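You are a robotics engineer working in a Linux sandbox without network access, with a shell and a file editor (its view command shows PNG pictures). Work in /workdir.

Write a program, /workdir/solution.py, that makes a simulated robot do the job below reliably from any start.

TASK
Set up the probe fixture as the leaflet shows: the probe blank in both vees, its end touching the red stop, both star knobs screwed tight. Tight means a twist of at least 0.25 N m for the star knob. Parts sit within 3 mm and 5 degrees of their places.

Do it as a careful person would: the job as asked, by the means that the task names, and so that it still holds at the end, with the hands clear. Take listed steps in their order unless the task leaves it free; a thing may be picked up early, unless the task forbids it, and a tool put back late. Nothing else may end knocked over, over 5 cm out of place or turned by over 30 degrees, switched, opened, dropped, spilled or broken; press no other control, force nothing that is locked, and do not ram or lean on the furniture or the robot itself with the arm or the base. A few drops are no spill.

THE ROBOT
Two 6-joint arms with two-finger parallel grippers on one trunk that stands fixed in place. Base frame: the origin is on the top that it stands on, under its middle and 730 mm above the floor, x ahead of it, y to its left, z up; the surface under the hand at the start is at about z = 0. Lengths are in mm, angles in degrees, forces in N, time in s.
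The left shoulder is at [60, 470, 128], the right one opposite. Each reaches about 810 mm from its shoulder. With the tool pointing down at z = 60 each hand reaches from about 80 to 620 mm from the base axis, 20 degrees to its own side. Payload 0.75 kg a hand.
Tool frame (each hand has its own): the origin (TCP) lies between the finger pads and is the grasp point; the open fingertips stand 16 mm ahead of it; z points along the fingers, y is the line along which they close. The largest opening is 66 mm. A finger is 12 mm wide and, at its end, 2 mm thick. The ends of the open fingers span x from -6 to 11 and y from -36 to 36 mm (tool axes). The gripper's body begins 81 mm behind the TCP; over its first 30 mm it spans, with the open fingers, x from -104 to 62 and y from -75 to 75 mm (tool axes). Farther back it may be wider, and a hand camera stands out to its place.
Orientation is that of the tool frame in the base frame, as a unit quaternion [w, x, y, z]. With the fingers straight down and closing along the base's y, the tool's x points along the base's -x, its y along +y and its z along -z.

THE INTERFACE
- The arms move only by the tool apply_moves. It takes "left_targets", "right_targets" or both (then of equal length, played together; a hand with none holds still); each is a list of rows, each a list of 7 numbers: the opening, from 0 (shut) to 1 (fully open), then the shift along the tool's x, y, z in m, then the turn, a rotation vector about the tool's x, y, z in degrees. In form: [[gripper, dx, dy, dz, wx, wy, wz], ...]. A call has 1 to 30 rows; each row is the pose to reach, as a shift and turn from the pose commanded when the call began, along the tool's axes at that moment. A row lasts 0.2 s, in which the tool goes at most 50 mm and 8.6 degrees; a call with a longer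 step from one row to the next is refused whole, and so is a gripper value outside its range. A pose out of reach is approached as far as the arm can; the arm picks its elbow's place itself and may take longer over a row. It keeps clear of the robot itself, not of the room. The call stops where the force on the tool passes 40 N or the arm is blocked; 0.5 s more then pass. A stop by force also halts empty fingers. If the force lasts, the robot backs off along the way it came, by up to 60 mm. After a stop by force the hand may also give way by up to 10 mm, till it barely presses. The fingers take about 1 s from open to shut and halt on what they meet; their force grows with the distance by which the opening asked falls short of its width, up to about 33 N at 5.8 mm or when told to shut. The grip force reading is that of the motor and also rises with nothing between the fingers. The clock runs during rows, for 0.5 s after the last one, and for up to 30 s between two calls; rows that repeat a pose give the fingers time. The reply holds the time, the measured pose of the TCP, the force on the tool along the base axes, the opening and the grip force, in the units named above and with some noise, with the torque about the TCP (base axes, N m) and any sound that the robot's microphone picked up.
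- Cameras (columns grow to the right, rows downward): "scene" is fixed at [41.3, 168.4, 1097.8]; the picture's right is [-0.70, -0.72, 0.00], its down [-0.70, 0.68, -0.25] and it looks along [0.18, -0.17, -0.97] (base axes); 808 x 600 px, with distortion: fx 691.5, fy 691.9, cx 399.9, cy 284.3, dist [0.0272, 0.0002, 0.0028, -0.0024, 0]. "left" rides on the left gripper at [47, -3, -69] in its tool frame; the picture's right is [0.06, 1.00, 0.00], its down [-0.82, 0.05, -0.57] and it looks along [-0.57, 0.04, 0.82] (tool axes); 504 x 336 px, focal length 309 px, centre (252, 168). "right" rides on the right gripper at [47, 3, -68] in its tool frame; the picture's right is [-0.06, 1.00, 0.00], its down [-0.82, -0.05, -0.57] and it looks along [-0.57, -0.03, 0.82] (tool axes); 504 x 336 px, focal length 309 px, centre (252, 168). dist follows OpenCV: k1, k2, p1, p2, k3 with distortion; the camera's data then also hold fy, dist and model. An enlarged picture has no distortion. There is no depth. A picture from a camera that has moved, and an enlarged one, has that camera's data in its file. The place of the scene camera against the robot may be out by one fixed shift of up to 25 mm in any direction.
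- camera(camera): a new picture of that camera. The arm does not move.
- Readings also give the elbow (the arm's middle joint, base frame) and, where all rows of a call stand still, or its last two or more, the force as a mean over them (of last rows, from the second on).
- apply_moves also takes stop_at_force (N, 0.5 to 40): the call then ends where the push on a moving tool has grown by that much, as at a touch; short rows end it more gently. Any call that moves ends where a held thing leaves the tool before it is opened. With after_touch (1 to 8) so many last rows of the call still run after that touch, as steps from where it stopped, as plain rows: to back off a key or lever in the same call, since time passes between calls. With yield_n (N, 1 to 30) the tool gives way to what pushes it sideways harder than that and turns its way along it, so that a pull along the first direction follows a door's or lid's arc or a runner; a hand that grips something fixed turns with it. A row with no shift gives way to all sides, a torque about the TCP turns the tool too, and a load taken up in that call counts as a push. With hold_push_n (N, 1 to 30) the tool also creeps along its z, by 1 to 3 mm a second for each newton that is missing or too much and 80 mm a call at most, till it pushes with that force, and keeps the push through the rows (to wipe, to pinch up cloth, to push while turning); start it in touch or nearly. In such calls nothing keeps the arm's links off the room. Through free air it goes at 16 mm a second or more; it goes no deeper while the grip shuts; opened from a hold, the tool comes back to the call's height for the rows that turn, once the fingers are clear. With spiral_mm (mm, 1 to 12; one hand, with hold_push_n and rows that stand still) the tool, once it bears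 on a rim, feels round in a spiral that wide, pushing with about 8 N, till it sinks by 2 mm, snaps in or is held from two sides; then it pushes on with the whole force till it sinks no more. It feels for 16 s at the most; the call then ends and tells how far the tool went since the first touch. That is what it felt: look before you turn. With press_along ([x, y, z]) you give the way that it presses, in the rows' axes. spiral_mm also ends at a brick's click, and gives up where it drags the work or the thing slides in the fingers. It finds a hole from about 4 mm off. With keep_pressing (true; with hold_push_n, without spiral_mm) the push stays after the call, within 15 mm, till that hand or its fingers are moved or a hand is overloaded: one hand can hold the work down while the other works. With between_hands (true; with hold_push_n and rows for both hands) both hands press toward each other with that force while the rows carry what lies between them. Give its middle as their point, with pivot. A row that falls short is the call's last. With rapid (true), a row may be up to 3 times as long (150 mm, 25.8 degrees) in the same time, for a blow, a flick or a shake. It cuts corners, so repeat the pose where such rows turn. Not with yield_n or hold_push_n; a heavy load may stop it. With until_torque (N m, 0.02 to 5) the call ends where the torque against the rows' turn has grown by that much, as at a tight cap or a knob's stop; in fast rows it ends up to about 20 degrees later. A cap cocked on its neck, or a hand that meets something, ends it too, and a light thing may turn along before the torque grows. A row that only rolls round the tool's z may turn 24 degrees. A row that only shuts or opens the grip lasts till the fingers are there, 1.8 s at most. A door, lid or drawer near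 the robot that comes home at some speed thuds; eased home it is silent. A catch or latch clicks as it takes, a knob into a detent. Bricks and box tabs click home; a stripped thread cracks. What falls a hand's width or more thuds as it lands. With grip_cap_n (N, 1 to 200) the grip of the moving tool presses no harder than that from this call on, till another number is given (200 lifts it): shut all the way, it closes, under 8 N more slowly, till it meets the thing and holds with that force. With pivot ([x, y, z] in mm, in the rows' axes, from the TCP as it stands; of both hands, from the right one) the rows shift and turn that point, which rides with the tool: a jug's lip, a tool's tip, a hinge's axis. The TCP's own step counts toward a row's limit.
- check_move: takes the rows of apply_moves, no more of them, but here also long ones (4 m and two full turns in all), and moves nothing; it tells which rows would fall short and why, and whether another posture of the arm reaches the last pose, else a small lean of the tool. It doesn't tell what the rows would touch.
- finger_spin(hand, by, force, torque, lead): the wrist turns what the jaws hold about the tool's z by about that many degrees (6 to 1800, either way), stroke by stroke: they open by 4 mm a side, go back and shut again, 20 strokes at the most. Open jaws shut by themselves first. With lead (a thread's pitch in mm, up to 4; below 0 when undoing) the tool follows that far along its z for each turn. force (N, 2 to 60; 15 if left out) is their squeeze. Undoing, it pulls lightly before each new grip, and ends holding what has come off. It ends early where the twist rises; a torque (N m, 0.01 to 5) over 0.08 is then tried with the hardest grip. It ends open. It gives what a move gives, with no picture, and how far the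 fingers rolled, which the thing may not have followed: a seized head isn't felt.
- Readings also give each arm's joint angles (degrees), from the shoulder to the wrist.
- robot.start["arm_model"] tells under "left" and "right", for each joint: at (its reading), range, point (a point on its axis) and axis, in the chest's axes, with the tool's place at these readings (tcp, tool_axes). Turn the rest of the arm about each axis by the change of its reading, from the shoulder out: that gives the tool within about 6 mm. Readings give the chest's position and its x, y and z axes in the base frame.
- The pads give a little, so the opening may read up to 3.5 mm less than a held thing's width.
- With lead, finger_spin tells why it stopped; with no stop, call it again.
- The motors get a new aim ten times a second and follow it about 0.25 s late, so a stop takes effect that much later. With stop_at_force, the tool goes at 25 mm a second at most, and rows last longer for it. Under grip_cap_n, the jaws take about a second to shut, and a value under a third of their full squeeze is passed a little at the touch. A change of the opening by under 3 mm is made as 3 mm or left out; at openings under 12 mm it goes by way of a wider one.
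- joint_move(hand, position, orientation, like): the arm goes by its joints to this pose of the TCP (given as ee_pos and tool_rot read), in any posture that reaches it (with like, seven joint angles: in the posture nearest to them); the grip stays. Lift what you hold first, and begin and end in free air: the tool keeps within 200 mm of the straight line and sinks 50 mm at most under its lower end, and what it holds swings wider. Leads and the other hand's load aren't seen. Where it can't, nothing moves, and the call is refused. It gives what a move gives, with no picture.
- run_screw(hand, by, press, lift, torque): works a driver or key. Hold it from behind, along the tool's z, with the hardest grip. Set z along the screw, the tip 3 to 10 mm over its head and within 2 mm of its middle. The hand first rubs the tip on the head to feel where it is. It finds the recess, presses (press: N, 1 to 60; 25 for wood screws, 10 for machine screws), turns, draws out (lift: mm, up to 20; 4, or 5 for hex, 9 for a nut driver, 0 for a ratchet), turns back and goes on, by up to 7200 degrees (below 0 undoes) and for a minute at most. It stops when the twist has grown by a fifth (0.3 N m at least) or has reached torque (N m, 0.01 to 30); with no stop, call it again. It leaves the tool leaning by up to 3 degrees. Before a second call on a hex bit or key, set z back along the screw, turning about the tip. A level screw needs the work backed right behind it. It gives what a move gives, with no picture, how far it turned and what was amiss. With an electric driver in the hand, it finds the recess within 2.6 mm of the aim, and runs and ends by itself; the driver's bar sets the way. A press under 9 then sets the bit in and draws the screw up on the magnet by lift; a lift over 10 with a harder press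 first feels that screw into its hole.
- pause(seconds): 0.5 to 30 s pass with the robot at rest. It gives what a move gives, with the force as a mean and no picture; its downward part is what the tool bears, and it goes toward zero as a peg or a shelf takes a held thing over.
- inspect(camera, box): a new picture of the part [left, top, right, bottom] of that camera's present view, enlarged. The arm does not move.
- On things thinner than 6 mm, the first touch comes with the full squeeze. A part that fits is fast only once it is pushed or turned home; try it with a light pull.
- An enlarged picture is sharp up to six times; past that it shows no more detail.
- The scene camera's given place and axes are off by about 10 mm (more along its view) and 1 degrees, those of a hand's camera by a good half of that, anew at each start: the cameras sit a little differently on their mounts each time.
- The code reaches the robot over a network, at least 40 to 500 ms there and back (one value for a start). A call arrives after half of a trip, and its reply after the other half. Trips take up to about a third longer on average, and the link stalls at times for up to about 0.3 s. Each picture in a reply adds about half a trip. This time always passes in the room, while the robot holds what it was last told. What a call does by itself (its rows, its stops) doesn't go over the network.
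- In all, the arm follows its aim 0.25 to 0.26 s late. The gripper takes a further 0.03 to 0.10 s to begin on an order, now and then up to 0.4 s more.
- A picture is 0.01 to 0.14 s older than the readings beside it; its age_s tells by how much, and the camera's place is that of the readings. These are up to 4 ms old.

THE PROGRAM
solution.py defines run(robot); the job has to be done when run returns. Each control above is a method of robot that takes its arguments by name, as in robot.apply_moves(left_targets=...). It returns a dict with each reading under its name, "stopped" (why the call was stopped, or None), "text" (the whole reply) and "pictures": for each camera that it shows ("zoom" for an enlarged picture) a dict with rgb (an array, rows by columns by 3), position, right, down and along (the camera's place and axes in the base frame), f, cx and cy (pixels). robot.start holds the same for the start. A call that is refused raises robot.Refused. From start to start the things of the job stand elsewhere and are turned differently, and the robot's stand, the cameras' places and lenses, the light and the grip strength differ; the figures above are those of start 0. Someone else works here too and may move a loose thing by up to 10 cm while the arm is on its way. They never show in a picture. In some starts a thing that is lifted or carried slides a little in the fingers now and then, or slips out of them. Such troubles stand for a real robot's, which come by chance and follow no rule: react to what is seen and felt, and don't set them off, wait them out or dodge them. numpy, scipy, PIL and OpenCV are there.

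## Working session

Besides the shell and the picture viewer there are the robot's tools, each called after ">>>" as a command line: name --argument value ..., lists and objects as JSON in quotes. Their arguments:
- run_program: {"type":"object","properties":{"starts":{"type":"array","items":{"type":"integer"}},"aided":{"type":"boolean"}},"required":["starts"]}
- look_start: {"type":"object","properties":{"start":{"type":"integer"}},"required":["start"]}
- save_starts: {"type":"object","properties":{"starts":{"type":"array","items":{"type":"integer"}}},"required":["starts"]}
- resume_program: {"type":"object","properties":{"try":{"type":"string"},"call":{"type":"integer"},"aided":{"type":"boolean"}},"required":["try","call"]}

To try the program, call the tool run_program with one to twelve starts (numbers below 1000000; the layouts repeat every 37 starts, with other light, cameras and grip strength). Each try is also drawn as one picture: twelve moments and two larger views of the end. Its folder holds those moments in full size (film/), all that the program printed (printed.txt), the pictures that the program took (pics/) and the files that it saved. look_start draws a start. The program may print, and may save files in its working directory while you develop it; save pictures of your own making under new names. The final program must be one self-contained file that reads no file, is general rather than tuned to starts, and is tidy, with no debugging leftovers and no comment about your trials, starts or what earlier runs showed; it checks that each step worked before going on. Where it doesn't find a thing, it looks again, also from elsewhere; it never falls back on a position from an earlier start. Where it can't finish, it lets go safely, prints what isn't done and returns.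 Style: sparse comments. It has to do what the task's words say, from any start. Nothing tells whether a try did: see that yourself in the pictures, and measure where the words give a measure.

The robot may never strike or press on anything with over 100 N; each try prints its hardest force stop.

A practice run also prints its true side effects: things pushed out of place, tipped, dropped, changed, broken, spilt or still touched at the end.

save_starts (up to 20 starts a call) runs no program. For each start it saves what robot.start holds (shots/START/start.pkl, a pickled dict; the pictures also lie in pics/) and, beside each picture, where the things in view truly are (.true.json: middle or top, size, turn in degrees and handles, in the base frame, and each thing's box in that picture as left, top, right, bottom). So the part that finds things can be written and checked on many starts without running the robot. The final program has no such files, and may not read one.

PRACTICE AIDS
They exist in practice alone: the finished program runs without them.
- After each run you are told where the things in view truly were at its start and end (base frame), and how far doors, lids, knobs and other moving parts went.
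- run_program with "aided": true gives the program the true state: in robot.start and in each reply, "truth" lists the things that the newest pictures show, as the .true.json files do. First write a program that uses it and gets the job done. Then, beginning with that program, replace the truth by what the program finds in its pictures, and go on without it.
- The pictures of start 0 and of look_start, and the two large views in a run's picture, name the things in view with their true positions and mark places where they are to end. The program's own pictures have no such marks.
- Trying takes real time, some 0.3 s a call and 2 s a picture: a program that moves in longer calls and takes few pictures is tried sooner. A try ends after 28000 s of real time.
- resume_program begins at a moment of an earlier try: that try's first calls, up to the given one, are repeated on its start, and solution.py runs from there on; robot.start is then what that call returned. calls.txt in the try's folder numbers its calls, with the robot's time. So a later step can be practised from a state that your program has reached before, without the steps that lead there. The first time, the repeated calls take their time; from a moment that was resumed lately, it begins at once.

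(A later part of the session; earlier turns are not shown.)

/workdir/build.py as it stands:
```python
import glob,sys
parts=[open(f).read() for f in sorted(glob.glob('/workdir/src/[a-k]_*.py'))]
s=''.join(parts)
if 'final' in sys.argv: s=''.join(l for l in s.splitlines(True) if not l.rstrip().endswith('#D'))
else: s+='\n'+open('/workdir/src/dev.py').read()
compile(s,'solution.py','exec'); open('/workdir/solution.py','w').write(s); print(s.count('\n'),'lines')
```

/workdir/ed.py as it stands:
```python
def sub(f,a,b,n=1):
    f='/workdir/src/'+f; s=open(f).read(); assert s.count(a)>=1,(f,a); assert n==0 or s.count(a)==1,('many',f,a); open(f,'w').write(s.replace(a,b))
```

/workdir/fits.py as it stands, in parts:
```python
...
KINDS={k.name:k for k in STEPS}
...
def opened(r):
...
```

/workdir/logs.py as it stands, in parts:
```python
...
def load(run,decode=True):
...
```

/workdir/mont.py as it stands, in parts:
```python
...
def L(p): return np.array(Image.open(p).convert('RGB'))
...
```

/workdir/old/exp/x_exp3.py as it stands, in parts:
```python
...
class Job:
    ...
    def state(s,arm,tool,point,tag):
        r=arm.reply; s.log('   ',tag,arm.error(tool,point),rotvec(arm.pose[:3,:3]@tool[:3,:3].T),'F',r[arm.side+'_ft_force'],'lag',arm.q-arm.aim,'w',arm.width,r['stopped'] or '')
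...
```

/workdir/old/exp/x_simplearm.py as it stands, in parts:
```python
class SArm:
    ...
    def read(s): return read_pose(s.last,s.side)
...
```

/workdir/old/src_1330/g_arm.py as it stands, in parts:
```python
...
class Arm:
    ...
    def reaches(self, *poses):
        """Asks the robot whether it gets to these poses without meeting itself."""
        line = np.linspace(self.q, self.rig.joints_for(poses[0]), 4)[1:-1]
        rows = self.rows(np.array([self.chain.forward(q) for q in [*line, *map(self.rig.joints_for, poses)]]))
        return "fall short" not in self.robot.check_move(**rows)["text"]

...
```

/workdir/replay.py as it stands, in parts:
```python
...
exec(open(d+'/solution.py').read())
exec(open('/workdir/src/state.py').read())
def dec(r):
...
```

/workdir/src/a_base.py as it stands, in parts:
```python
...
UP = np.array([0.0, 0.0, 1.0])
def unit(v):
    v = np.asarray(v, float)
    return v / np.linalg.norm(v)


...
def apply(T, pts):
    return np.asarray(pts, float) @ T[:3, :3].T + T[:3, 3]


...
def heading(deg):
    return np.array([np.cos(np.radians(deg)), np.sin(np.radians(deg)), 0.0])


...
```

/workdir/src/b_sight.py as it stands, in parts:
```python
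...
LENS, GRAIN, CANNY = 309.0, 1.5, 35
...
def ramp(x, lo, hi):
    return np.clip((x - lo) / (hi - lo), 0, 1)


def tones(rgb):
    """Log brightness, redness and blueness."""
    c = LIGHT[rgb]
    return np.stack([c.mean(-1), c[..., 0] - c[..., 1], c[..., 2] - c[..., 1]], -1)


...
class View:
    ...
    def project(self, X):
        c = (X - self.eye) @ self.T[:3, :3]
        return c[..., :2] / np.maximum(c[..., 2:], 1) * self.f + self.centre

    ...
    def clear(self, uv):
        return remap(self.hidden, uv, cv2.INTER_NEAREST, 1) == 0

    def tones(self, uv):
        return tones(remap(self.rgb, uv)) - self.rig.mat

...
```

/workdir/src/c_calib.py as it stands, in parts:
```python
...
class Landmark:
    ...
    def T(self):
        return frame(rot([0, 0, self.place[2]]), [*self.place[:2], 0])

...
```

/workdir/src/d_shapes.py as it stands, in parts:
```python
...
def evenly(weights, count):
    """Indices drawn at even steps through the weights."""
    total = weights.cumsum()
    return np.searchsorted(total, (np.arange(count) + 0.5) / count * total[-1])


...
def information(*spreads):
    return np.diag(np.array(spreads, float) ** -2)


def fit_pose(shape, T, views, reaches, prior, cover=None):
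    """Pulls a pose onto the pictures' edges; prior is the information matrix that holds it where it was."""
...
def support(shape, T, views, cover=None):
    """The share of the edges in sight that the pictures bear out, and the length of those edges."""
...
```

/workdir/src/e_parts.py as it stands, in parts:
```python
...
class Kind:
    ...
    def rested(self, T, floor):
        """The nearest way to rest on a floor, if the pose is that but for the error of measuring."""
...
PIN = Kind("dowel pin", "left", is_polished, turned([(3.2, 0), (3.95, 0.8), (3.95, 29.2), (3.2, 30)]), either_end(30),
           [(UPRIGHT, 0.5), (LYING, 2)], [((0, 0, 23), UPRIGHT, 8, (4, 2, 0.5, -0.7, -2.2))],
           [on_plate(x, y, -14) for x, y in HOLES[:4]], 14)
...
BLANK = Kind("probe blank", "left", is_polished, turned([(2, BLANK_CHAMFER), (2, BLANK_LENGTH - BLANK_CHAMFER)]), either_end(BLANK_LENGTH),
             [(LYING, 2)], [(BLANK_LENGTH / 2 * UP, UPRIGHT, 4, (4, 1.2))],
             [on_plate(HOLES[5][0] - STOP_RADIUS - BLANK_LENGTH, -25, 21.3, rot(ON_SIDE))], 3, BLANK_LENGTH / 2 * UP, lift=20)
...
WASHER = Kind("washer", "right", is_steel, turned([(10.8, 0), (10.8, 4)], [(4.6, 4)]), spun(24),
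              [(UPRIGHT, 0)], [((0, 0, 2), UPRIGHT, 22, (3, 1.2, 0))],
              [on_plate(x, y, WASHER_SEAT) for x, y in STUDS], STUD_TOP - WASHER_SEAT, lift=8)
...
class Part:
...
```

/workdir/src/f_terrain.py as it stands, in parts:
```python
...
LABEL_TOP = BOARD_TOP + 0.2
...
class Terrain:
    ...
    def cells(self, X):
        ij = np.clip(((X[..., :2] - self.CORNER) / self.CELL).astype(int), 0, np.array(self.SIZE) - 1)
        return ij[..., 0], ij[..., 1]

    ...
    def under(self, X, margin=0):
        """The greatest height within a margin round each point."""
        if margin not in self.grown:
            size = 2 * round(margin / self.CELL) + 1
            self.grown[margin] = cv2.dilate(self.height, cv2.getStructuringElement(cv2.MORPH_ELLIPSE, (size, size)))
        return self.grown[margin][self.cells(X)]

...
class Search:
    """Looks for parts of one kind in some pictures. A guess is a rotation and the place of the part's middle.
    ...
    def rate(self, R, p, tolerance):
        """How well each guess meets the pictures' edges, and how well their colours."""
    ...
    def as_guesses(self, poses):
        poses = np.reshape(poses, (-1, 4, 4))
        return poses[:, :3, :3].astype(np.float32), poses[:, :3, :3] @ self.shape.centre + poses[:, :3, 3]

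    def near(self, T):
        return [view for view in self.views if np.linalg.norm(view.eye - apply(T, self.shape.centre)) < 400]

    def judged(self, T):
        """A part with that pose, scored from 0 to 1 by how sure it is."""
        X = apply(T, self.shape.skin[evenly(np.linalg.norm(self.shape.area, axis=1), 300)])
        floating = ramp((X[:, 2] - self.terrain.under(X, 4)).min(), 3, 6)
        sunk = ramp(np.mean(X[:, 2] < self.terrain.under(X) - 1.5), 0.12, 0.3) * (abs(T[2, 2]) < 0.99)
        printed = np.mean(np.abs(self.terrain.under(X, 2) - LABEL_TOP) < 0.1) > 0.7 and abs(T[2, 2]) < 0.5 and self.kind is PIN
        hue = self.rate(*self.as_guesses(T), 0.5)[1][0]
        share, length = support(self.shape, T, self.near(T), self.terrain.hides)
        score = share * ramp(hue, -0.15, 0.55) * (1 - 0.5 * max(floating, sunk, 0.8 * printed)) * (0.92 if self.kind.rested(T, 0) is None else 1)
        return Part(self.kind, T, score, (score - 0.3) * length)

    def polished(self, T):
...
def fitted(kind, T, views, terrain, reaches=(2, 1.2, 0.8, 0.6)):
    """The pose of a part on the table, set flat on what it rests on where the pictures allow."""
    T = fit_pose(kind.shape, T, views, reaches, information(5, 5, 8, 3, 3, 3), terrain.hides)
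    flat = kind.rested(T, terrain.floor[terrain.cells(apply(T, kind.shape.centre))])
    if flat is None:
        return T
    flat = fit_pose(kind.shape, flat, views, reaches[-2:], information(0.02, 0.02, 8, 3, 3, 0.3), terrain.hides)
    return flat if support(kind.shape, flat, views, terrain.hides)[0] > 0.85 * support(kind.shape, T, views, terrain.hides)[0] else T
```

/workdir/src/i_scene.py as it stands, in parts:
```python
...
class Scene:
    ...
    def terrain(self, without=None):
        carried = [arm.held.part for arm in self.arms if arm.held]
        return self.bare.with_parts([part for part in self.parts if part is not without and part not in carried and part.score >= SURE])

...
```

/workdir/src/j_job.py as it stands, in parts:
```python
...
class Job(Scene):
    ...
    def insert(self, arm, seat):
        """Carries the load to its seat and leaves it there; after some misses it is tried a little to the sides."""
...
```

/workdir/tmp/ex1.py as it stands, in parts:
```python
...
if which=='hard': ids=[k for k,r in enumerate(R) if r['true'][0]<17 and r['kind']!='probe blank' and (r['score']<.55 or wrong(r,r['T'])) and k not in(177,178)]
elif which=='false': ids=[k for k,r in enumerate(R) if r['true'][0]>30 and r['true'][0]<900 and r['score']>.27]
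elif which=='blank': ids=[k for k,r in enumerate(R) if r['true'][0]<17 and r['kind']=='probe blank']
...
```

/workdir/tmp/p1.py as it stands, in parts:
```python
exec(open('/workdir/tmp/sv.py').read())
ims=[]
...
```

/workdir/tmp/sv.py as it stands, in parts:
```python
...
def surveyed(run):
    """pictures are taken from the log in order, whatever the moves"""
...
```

```bash
cd /workdir && cat tmp/o1.txt; echo; echo; cat tmp/o2.txt; free -m
```

```text
14 block3 0.66x>0.67 1s | 26 block2 0.17x>0.51 5s | 27 block3 0.54>0.57 6s | 92 pin2 0.43>0.45 4s | 120 post2 0.32x>0.65 1s | 125 pin2 0.47>0.48 4s | 143 pin2 0.39>0.45 4s | 150 pin2 0.36>0.39 4s | 210 block2 0.28x>0.49 6s | 211 block3 0.52x>0.60 2s | 326 pin2 0.29>0.30 4s | 327 pin3 0.49>0.53 5s | 334 post3 0.35>0.67 1s | 365 block2 0.48>0.49 4s | 366 block3 0.50>0.50 7s | 377 pin2 0.38x>0.48 5s | 378 pin3 0.41x>0.34X105 5s | 383 pin2 0.37x>0.47X75 4s | 384 pin3 0.53>0.43X75 5s | 415 pin2 0.37>0.45 4s | 474 clamp2 0.33x>0.79 1s | 475 clamp3 0.34x>0.77 2s | 476 clamp2 0.45x>0.75 3s | 477 clamp3 0.33x>0.74 3s | 478 clamp2 0.28x>0.77 1s | 479 clamp3 0.33x>0.73 3s | 480 clamp2 0.47x>0.75 1s | 481 clamp3 0.64x>0.75 1s | 482 pin2 0.50>0.51 4s | 483 pin3 0.48>0.49 6s | 485 block2 0.65x>0.76 1s | 486 block3 0.22x>0.61 2s | 488 block2 0.19x>0.40 6s | 489 block3 0.22x>0.48 7s | 496 block2 0.33>0.38 5s | 497 block3 0.44>0.50 6s | 

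56 pin2 0.40>0.33 5s | 57 pin3 0.48>0.42 6s | 60 pin2 0.42>0.37 5s | 61 pin3 0.44>0.35 7s | 62 pin2 0.45>0.18 5s | 63 pin3 0.34>0.33 7s | 64 pin2 0.51>0.36 5s | 65 pin3 0.43>0.38 6s | 66 pin2 0.45>0.44 4s | 67 pin3 0.40>0.43 5s | 70 pin2 0.43>0.32 6s | 71 pin3 0.50>0.31 6s | 72 pin2 0.48>0.36 4s | 73 pin3 0.41>0.31 7s | 74 pin2 0.48>0.36 5s | 75 pin3 0.40>0.38 7s | 76 pin2 0.55>0.40 5s | 77 pin3 0.38>0.32 7s | 78 pin2 0.49>0.36 5s | 79 pin3 0.45>0.31 7s | 80 pin2 0.48>0.36 4s | 81 pin3 0.46>0.30 6s | 82 pin2 0.49>0.32 5s | 83 pin3 0.53>0.31 5s | 84 pin2 0.52>0.41 3s | 85 pin3 0.51>0.31 6s | 86 pin2 0.50>0.26 4s | 87 pin3 0.43>0.31 4s | 88 pin2 0.50>0.33 4s | 89 pin3 0.47>0.28 7s | 90 pin2 0.53>0.37 4s | 91 pin3 0.40>0.29 5s | 126 pin2 0.59>0.51 4s | 127 pin3 0.49>0.38 5s | 128 pin2 0.52>0.55 4s | 129 pin3 0.42>0.46 4s | 131 pin2 0.57>0.35 4s | 132 pin3 0.49>0.31 5s | 133 pin3 0.51>0.37 6s | 134 pin3 0.54>0.27 4s | 135 pin3 0.50>0.36 5s | 136 pin2 0.56>0.33 4s | 137 pin3 0.42>0.26 7s | 138 pin3 0.45>0.39 5s | 139 pin2 0.53>0.31 3s | 140 pin3 0.48>0.30 6s | 141 pin2 0.45>0.39 4s | 142 pin3 0.41>0.32 6s | 152 pin2 0.53>0.38 4s | 153 pin3 0.52>0.33 6s | 154 pin2 0.59>0.65 1s | 155 pin3 0.35>0.51 6s | 156 pin2 0.50>0.31 5s | 157 pin3 0.48>0.28 6s | 158 pin2 0.55>0.34 3s | 159 pin3 0.54>0.34 5s | 160 pin2 0.57>0.37 5s | 161 pin3 0.45>0.27 6s | 162 pin2 0.57>0.33 4s | 163 pin3 0.57>0.37 7s | 165 pin2 0.44>0.22 4s | 166 pin3 0.49>0.36 6s | 167 pin2 0.53>0.37 5s | 168 pin3 0.58>0.35 7s | 218 washer2 0.28>0.41 3s | 220 washer2 0.31>0.39 3s | 222 washer2 0.35>0.47 2s | 223 washer3 0.41>0.32 3s | 225 washer3 0.39>0.39 3s | 229 washer2 0.30>0.37 2s | 230 washer3 0.32>0.47 3s | 235 washer3 0.32>0.46 4s | 236 washer2 0.33>0.34 3s | 238 washer2 0.37>0.42 2s | 239 washer3 0.39>0.37 4s |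 241 washer3 0.29>0.48 4s | 242 washer2 0.32>0.39 3s | 243 washer3 0.33>0.39 3s | 246 washer2 0.35>0.44 3s | 249 washer3 0.30>0.42 5s | 250 washer2 0.34>0.29 3s | 251 washer3 0.33>0.39 4s | 252 washer2 0.34>0.45 3s | 254 washer2 0.30>0.42 2s | 255 washer3 0.38>0.47 3s | 257 washer3 0.45>0.46 3s | 258 washer2 0.42>0.44 3s | 261 washer3 0.30>0.36 3s | 264 washer2 0.41>0.56 2s | 265 washer3 0.40>0.43 3s | 266 washer2 0.34>0.52 2s | 268 washer2 0.34>0.41 2s | 269 washer3 0.28>0.35 4s | 270 washer2 0.35>0.40 2s | 271 washer3 0.28>0.31 3s | 272 washer2 0.51>0.52 2s | 274 washer2 0.35>0.39 2s | 276 washer2 0.37>0.34 2s | 278 washer2 0.44>0.44 2s | 280 washer2 0.41>0.41 3s | 281 washer3 0.37>0.41 4s | 282 washer2 0.44>0.43 3s | 283 washer3 0.34>0.45 3s | 284 washer2 0.38>0.35 2s | 285 washer3 0.37>0.41 3s | 287 washer3 0.38>0.49 4s | 289 washer3 0.29>0.39 4s | 291 washer3 0.31>0.34 4s | 292 washer2 0.42>0.52 3s | 294 washer2 0.29>0.47 2s | 295 washer3 0.34>0.51 3s | 296 washer2 0.34>0.43 2s | 298 washer2 0.43>0.33 2s | 300 washer2 0.40>0.58 2s | 303 washer3 0.32>0.40 3s | 304 washer2 0.44>0.38 2s | 305 washer3 0.35>0.45 3s | 306 washer2 0.28>0.46 3s | 307 washer3 0.37>0.50 3s | 308 washer2 0.37>0.46 3s | 310 washer2 0.44>0.50 3s | 311 washer3 0.35>0.23 3s | 312 washer2 0.37>0.42 3s | 314 washer2 0.43>0.36 3s | 315 washer3 0.34>0.38 4s | 316 washer2 0.32>0.41 3s | 379 pin2 0.34>0.37 5s | 380 pin3 0.29>0.24 6s | 381 pin2 0.33>0.31 4s | 417 pin2 0.31>0.49 4s | 418 pin3 0.37>0.40 5s | 419 pin2 0.36>0.41 4s | 421 pin2 0.29>0.37 4s | 428 washer2 0.34>0.35 3s | 437 pin2 0.40>0.47 5s | 438 pin3 0.32>0.32 6s | 442 pin2 0.28>0.39 5s | 445 pin3 0.32>0.34 6s | 446 pin2 0.28>0.29 5s | 448 pin2 0.32>0.36 5s |                total        used        free      shared  buff/cache   available
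Mem:            3984         860        3016          13         351        3124
Swap:              0           0           0
```

```bash
cd /workdir && export OMP_NUM_THREADS=1; python tmp/ex1.py 92 143 150 326 383 415 482 66 128 154 417 437 264 300 295 | tail -1
```

```text
92 pin2 0.43>0.45 5s | 143 pin2 0.39>0.45 5s | 150 pin2 0.36>0.39 5s | 326 pin2 0.29>0.30 5s | 383 pin2 0.37x>0.47X75 4s | 415 pin2 0.37>0.45 4s | 482 pin2 0.50>0.51 4s | 66 pin2 0.45>0.44 4s | 128 pin2 0.52>0.55 5s | 154 pin2 0.59>0.65 1s | 417 pin2 0.31>0.49 4s | 437 pin2 0.40>0.47 4s | 264 washer2 0.41>0.56 3s | 300 washer2 0.40>0.58 3s | 295 washer3 0.34>0.51 4s | 
```

View /workdir/tmp/m.png

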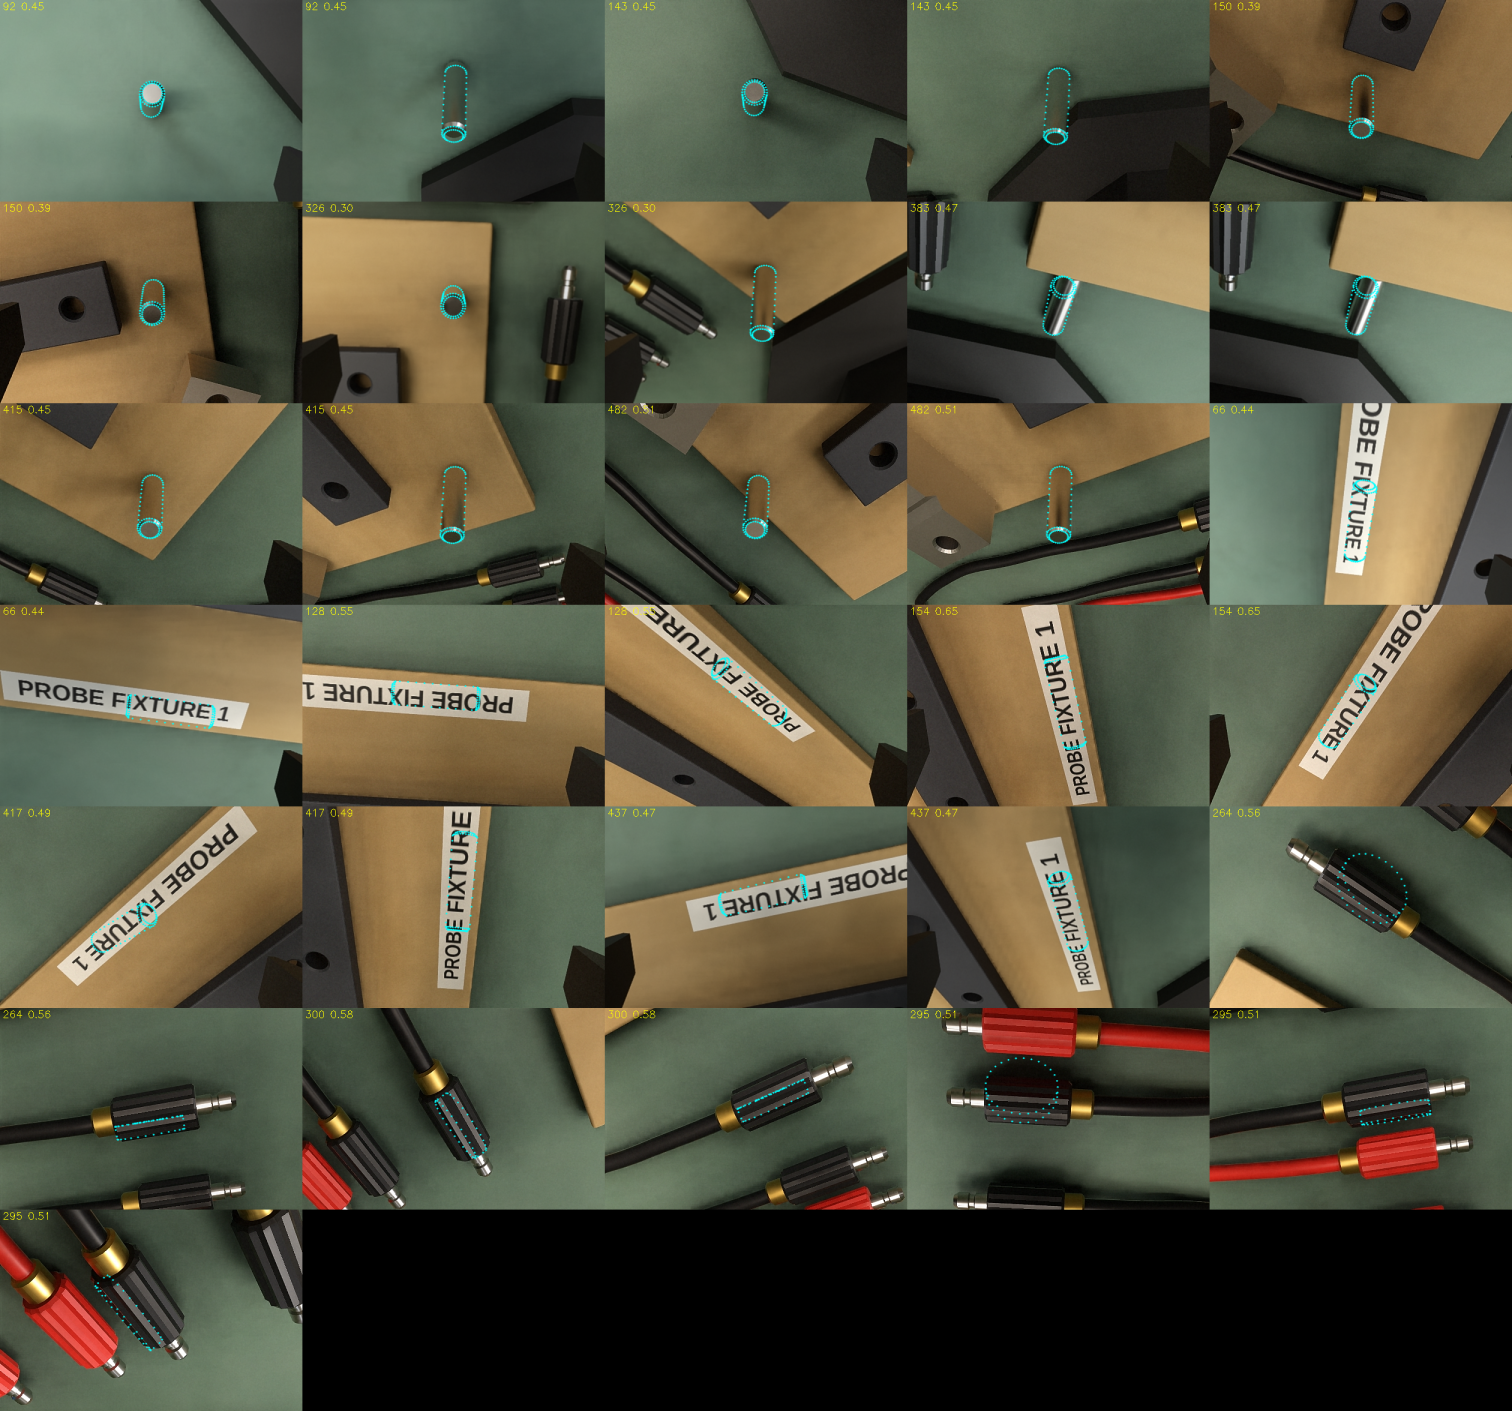

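```bash
cd /workdir && python - <<'E'
from ed import sub
sub('f_terrain.py','''    def judged(self, T):
        """A part with that pose, scored from 0 to 1 by how sure it is."""
        X = apply(T, self.shape.skin[evenly(np.linalg.norm(self.shape.area, axis=1), 300)])
        floating = ramp((X[:, 2] - self.terrain.under(X, 4)).min(), 3, 6)
        sunk = ramp(np.mean(X[:, 2] < self.terrain.under(X) - 1.5), 0.12, 0.3) * (abs(T[2, 2]) < 0.99)
        printed = np.mean(np.abs(self.terrain.under(X, 2) - LABEL_TOP) < 0.1) > 0.7 and abs(T[2, 2]) < 0.5 and self.kind is PIN
        hue = self.rate(*self.as_guesses(T), 0.5)[1][0]
        share, length = support(self.shape, T, self.near(T), self.terrain.hides)
        score = share * ramp(hue, -0.15, 0.55) * (1 - 0.5 * max(floating, sunk, 0.8 * printed)) * (0.92 if self.kind.rested(T, 0) is None else 1)
        return Part(self.kind, T, score, (score - 0.3) * length)
''','''    def unnatural(self, T):
        """How much a pose floats, sinks into things or would topple."""
        X = apply(T, self.shape.skin[evenly(np.linalg.norm(self.shape.area, axis=1), 600)])
        floating, clearance = ramp((X[:, 2] - self.terrain.under(X, 4)).min(), 3, 6), X[:, 2] - self.terrain.under(X, 2)
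        if abs(T[2, 2]) > 0.99 or self.kind is BLANK:
            return floating
        feet = X[clearance < max(clearance.min(), 0) + 1.5] - apply(T, self.shape.centre)
        toppling = ramp(max((feet @ heading(a)).min() for a in range(0, 360, 20)), 1.5, 6)
        on_edge = self.kind is WASHER and abs(T[2, 2]) < 0.7 and np.ptp(feet[:, 2]) < 3
        return max(floating, ramp(np.mean(X[:, 2] < self.terrain.under(X) - 1.5), 0.12, 0.3), 0.8 * toppling, on_edge)

    def lettered(self, T):
        """Whether what would be a lying pin has stripes across it, as print has."""
        if self.kind is not PIN or abs(T[2, 2]) > 0.8:
            return 0.0
        stripes = []
        for view in self.near(T):
            across = unit(np.cross(view.eye - T[:3, 3], T[:3, 2]))
            uv = view.project(apply(T, np.arange(5, 25, 0.5)[:, None] * UP) + np.arange(-3, 4)[:, None, None] * across)
            if view.clear(uv).all():
                stripes.append(np.abs(np.diff(view.tones(uv)[..., 0])).mean())
        return ramp(np.median(stripes or [0]), 0.04, 0.08)

    def judged(self, T):
        """A part with that pose, scored from 0 to 1 by how sure it is."""
        hue = self.rate(*self.as_guesses(T), 0.5)[1][0]
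        share, length = support(self.shape, T, self.near(T), self.terrain.hides)
        mirrors = self.kind.colour in (is_steel, is_polished) and self.views[0].f > 1.2 * LENS
        score = share * ramp(hue, -0.15 - 0.75 * mirrors, 0.55) * (1 - 0.5 * max(self.unnatural(T), self.lettered(T)))
        score *= 0.92 if self.kind.rested(T, 0) is None and abs(T[2, 2]) < 0.999 else 1
        return Part(self.kind, T, score, (score - 0.3) * length)
''')
sub('f_terrain.py','''    T = fit_pose(kind.shape, T, views, reaches, information(5, 5, 8, 3, 3, 3), terrain.hides)
    flat = kind.rested(T, terrain.floor[terrain.cells(apply(T, kind.shape.centre))])
    if flat is None:
        return T
    flat = fit_pose(kind.shape, flat, views, reaches[-2:], information(0.02, 0.02, 8, 3, 3, 0.3), terrain.hides)
''','''    rough, T = T, fit_pose(kind.shape, T, views, reaches, information(5, 5, 8, 3, 3, 3), terrain.hides)
    flats = [kind.rested(pose, terrain.floor[terrain.cells(apply(pose, kind.shape.centre))]) for pose in (T, rough)]
    flat = next((pose for pose in flats if pose is not None), None)
    if flat is None:
        return T
    flat = fit_pose(kind.shape, flat, views, reaches[-2:], information(0.02, 0.02, 8, 3, 3, 0.3), terrain.hides)
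''')
E
grep -n "def heading" -A3 src/a_base.py; grep -n "rested" src/*.py | cut -c1-150
cat > tmp/ex2.py <<'E'
import sys; sys.path.insert(0,'/workdir')
from fits import *
R=pickle.load(open('/workdir/tmp/ex.pkl','rb'))
ramp0=ramp
A=[];B=[];U=[]
for k,r in enumerate(R):
    true=r['true'][0]<17 and np.linalg.norm(apply(r['T'],KINDS[r['kind']].shape.centre)-r['true'][1])<5
    kind,views,t=opened(r); s=Search(kind,views,t)
    if kind is PIN and abs(r['T'][2,2])<.8:
        got=[]; ramp=lambda x,a,b:(got.append(x),ramp0(x,a,b))[1]; s.lettered(r['T']); ramp=ramp0
        (A if true else B).append(got[-1])
    if true and r['score']>.55 and s.unnatural(r['T'])>0: U.append('%d %s t%.0f %.2f'%(k,kind.name,r['true'][2],s.unnatural(r['T'])))
print('true',np.sort(A).round(3).tolist()); print('false',np.percentile(B,[0,5,10,20,30,50,80])); print(U)
E
export OMP_NUM_THREADS=1; python build.py; python tmp/ex2.py
```

```text
56:def heading(deg):
57-    return np.array([np.cos(np.radians(deg)), np.sin(np.radians(deg)), 0.0])
58-
59-
src/e_parts.py:55:    def rested(self, T, floor):
src/f_terrain.py:247:        score *= 0.92 if self.kind.rested(T, 0) is None and abs(T[2, 2]) < 0.999 else 1
src/f_terrain.py:281:    flats = [kind.rested(pose, terrain.floor[terrain.cells(apply(pose, kind.shape.centre))]) for pose in (T, rough)]
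2192 linesTraceback (most recent call last):
  File "/workdir/tmp/ex2.py", line 11, in <module>
    (A if true else B).append(got[-1])
                              ~~~^^^^
IndexError: list index out of range
```

```bash
cd /workdir && python - <<'E'
from ed import sub
sub('f_terrain.py','''        score *= 0.92 if self.kind.rested(T, 0) is None and abs(T[2, 2]) < 0.999 else 1
''','''        score *= 0.9 if self.kind.rested(T, self.terrain) is None else 1
''')
sub('f_terrain.py','''    flats = [kind.rested(pose, terrain.floor[terrain.cells(apply(pose, kind.shape.centre))]) for pose in (T, rough)]
    flat = next((pose for pose in flats if pose is not None), None)
''','''    flat = next((pose for pose in (kind.rested(T, terrain), kind.rested(rough, terrain)) if pose is not None), None)
''')
sub('e_parts.py','''    def rested(self, T, floor):
        """The nearest way to rest on a floor, if the pose is that but for the error of measuring."""
''','''    def rested(self, T, terrain):
        """The nearest way to rest on the floor, if the pose is that but for the error of measuring."""
        floor = terrain.floor[terrain.cells(apply(T, self.shape.centre))]
''')
E
sed -i 's/ramp=lambda x,a,b/fits.ramp=lambda x,a,b/; s/; ramp=ramp0/; fits.ramp=ramp0/; s/^from fits import \*/from fits import *\nimport fits/' tmp/ex2.py; export OMP_NUM_THREADS=1; python build.py; python tmp/ex2.py
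```

```text
2192 lines
true [0.00800000037997961, 0.008999999612569809, 0.008999999612569809, 0.009999999776482582, 0.009999999776482582, 0.009999999776482582, 0.009999999776482582, 0.010999999940395355, 0.010999999940395355, 0.012000000104308128, 0.012000000104308128, 0.013000000268220901, 0.013000000268220901, 0.014000000432133675, 0.014999999664723873, 0.014999999664723873, 0.01600000075995922, 0.01600000075995922, 0.017999999225139618, 0.01899999938905239, 0.01899999938905239, 0.01899999938905239, 0.01899999938905239, 0.01899999938905239, 0.01899999938905239, 0.019999999552965164, 0.019999999552965164, 0.019999999552965164, 0.019999999552965164, 0.019999999552965164, 0.020999999716877937, 0.020999999716877937, 0.020999999716877937, 0.020999999716877937, 0.020999999716877937, 0.023000000044703484]
false [0.   0.02 0.04 0.17 0.2  0.23 0.27]
[]
```

```bash
cd /workdir && python - <<'E'
from ed import sub
sub('f_terrain.py',"(1 - 0.5 * max(self.unnatural(T), self.lettered(T)))","(1 - 0.5 * self.unnatural(T)) * (1 - 0.7 * self.lettered(T))")
sub('f_terrain.py',"ramp(np.median(stripes or [0]), 0.04, 0.08)","ramp(np.median(stripes or [0]), 0.04, 0.12)")
E
sed -i "s/r\['score'\]>.27\]/r['score']>.2][::3]/" tmp/ex1.py; export OMP_NUM_THREADS=1; python build.py; (timeout 560 python tmp/ex1.py hard > tmp/o1.txt 2>&1 & timeout 560 python tmp/ex1.py false > tmp/o2.txt 2>&1; wait); cat tmp/o1.txt; echo; echo; cat tmp/o2.txt | sed -E 's/ [0-9]+s \|/ |/g'
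```

```text
2192 lines
14 block3 0.66x>0.65 2s | 26 block2 0.17x>0.59 6s | 27 block3 0.54>0.63 1s | 92 pin2 0.43>0.53 5s | 120 post2 0.32x>0.64 1s | 125 pin2 0.47>0.59 4s | 143 pin2 0.39>0.51 4s | 150 pin2 0.36>0.52 3s | 210 block2 0.28x>0.59 5s | 211 block3 0.52x>0.66 1s | 326 pin2 0.29>0.47 4s | 327 pin3 0.49>0.61 1s | 334 post3 0.35>0.67 1s | 365 block2 0.48>0.57 6s | 366 block3 0.50>0.58 7s | 377 pin2 0.38x>0.54 4s | 378 pin3 0.41x>0.54 6s | 383 pin2 0.37x>0.46X75 4s | 384 pin3 0.53>0.53 4s | 415 pin2 0.37>0.56 3s | 474 clamp2 0.33x>0.77 1s | 475 clamp3 0.34x>0.75 1s | 476 clamp2 0.45x>0.74 3s | 477 clamp3 0.33x>0.72 3s | 478 clamp2 0.28x>0.76 1s | 479 clamp3 0.33x>0.72 3s | 480 clamp2 0.47x>0.73 1s | 481 clamp3 0.64x>0.73 1s | 482 pin2 0.50>0.59 4s | 483 pin3 0.48>0.57 6s | 485 block2 0.65x>0.77 1s | 486 block3 0.22x>0.68 2s | 488 block2 0.19x>0.57 5s | 489 block3 0.22x>0.60 7s | 496 block2 0.33>0.56 6s | 497 block3 0.44>0.61 2s | 

56 pin2 0.40>0.17 | 60 pin2 0.42>0.17 | 63 pin3 0.34>0.13 | 66 pin2 0.45>0.13 | 71 pin3 0.50>0.16 | 74 pin2 0.48>0.16 | 77 pin3 0.38>0.10 | 80 pin2 0.48>0.15 | 83 pin3 0.53>0.15 | 86 pin2 0.50>0.16 | 89 pin3 0.47>0.15 | 126 pin2 0.59>0.19 | 129 pin3 0.42>0.13 | 133 pin3 0.51>0.16 | 136 pin2 0.56>0.17 | 139 pin2 0.53>0.15 | 142 pin3 0.41>0.14 | 154 pin2 0.59>0.48 | 157 pin3 0.48>0.14 | 160 pin2 0.57>0.17 | 163 pin3 0.57>0.18 | 167 pin2 0.53>0.18 | 220 washer2 0.31>0.45 | 224 washer2 0.27>0.38 | 229 washer2 0.30>0.31 | 235 washer3 0.32>0.25 | 238 washer2 0.37>0.29 | 241 washer3 0.29>0.30 | 245 washer3 0.26>0.39 | 249 washer3 0.30>0.24 | 252 washer2 0.34>0.33 | 255 washer3 0.38>0.26 | 259 washer3 0.21>0.17 | 263 washer3 0.24>0.37 | 266 washer2 0.34>0.48 | 269 washer3 0.28>0.39 | 272 washer2 0.51>0.33 | 276 washer2 0.37>0.32 | 279 washer3 0.26>0.25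 | 282 washer2 0.44>0.28 | 285 washer3 0.37>0.37 | 288 washer2 0.27>0.35 | 291 washer3 0.31>0.27 | 294 washer2 0.29>0.35 | 297 washer3 0.27>0.27 | 300 washer2 0.40>0.50 | 303 washer3 0.32>0.26 | 306 washer2 0.28>0.21 | 309 washer3 0.24>0.26 | 312 washer2 0.37>0.41 | 315 washer3 0.34>0.32 | 379 pin2 0.34>0.17 | 382 pin3 0.27>0.29 | 419 pin2 0.36>0.18 | 422 pin3 0.25>0.13 | 438 pin3 0.32>0.16 | 442 pin2 0.28>0.36 | 445 pin3 0.32>0.34 | 449 pin3 0.28>0.20 | 459 pin2 0.25>0.34 | 464 pin2 0.33>0.16 | 493 block3 0.24>0.33 | 
```

```bash
cd /workdir && export OMP_NUM_THREADS=1; timeout 560 python tmp/ex1.py blank > tmp/o1.txt 2>&1 & 
cd /workdir; export OMP_NUM_THREADS=1; cat > tmp/mk_sv.py <<'E'
exec(open('/workdir/tmp/sv.py').read())
import fits
fits.log=lambda *a:None
exec(open('/workdir/src/state.py').read())
for run in sys.argv[1:]:
    if os.path.exists(f'/workdir/tmp/sv_{run}.pkl'): continue
    try: S,sw,views,L=surveyed(run)
    except Exception as x: print(run,repr(x)); continue
    D=dict(marks=[(m.name,m.place) for m in S.boards+[S.plate]],leaflets=S.leaflets,mat=S.mat,start={k:v for k,v in L[0][3].items() if k!='true'},
           views={s:[dict(png=cv2.imencode('.png',v.raw)[1],f=v.f,c=v.centre,T=v.T,hidden=np.packbits(v.hidden),mat=v.rig.mat,n=v.n) for v in vs] for s,vs in sw.items()},
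           true=[t for e in L[:75] for t in e[3].get('true',[])])
    pickle.dump(D,open(f'/workdir/tmp/sv_{run}.pkl','wb'))
E
timeout 570 python tmp/mk_sv.py $(ls runs | grep -E "^01[57]_"); wait; cat tmp/o1.txt
```

```text
9 blank4 0.52>0.53 16s | 10 blank5 0.55>0.55 16s | 11 blank5 0.61>0.61 3s | 19 blank4 0.55>0.62 12s | 34 blank4 0.39>0.43 13s | 35 blank5 0.51>0.53 14s | 54 blank4 0.37>0.47 15s | 55 blank5 0.56>0.56 20s | 106 blank4 0.59>0.61 15s | 124 blank4 0.50>0.50 17s | 324 blank4 0.49>0.54 16s | 325 blank5 0.56>0.63 10s | 339 blank4 0.54>0.56 15s | 340 blank5 0.43>0.57 19s | 353 blank4 0.37>0.48 16s | 354 blank5 0.48>0.49 18s | 360 blank4 0.48>0.62 15s | 373 blank4 0.46x>0.54 14s | 374 blank5 0.57>0.57 18s | 396 blank4 0.55>0.59 14s | 397 blank5 0.61>0.61 4s | 425 blank4 0.61>0.60 13s | 457 blank4 0.57>0.58 15s | 458 blank5 0.58>0.58 19s | 472 blank4 0.53>0.58 13s | 473 blank5 0.60>0.59 16s | 512 blank4 0.36>0.42 14s | 513 blank5 0.46>0.47 18s | 
```

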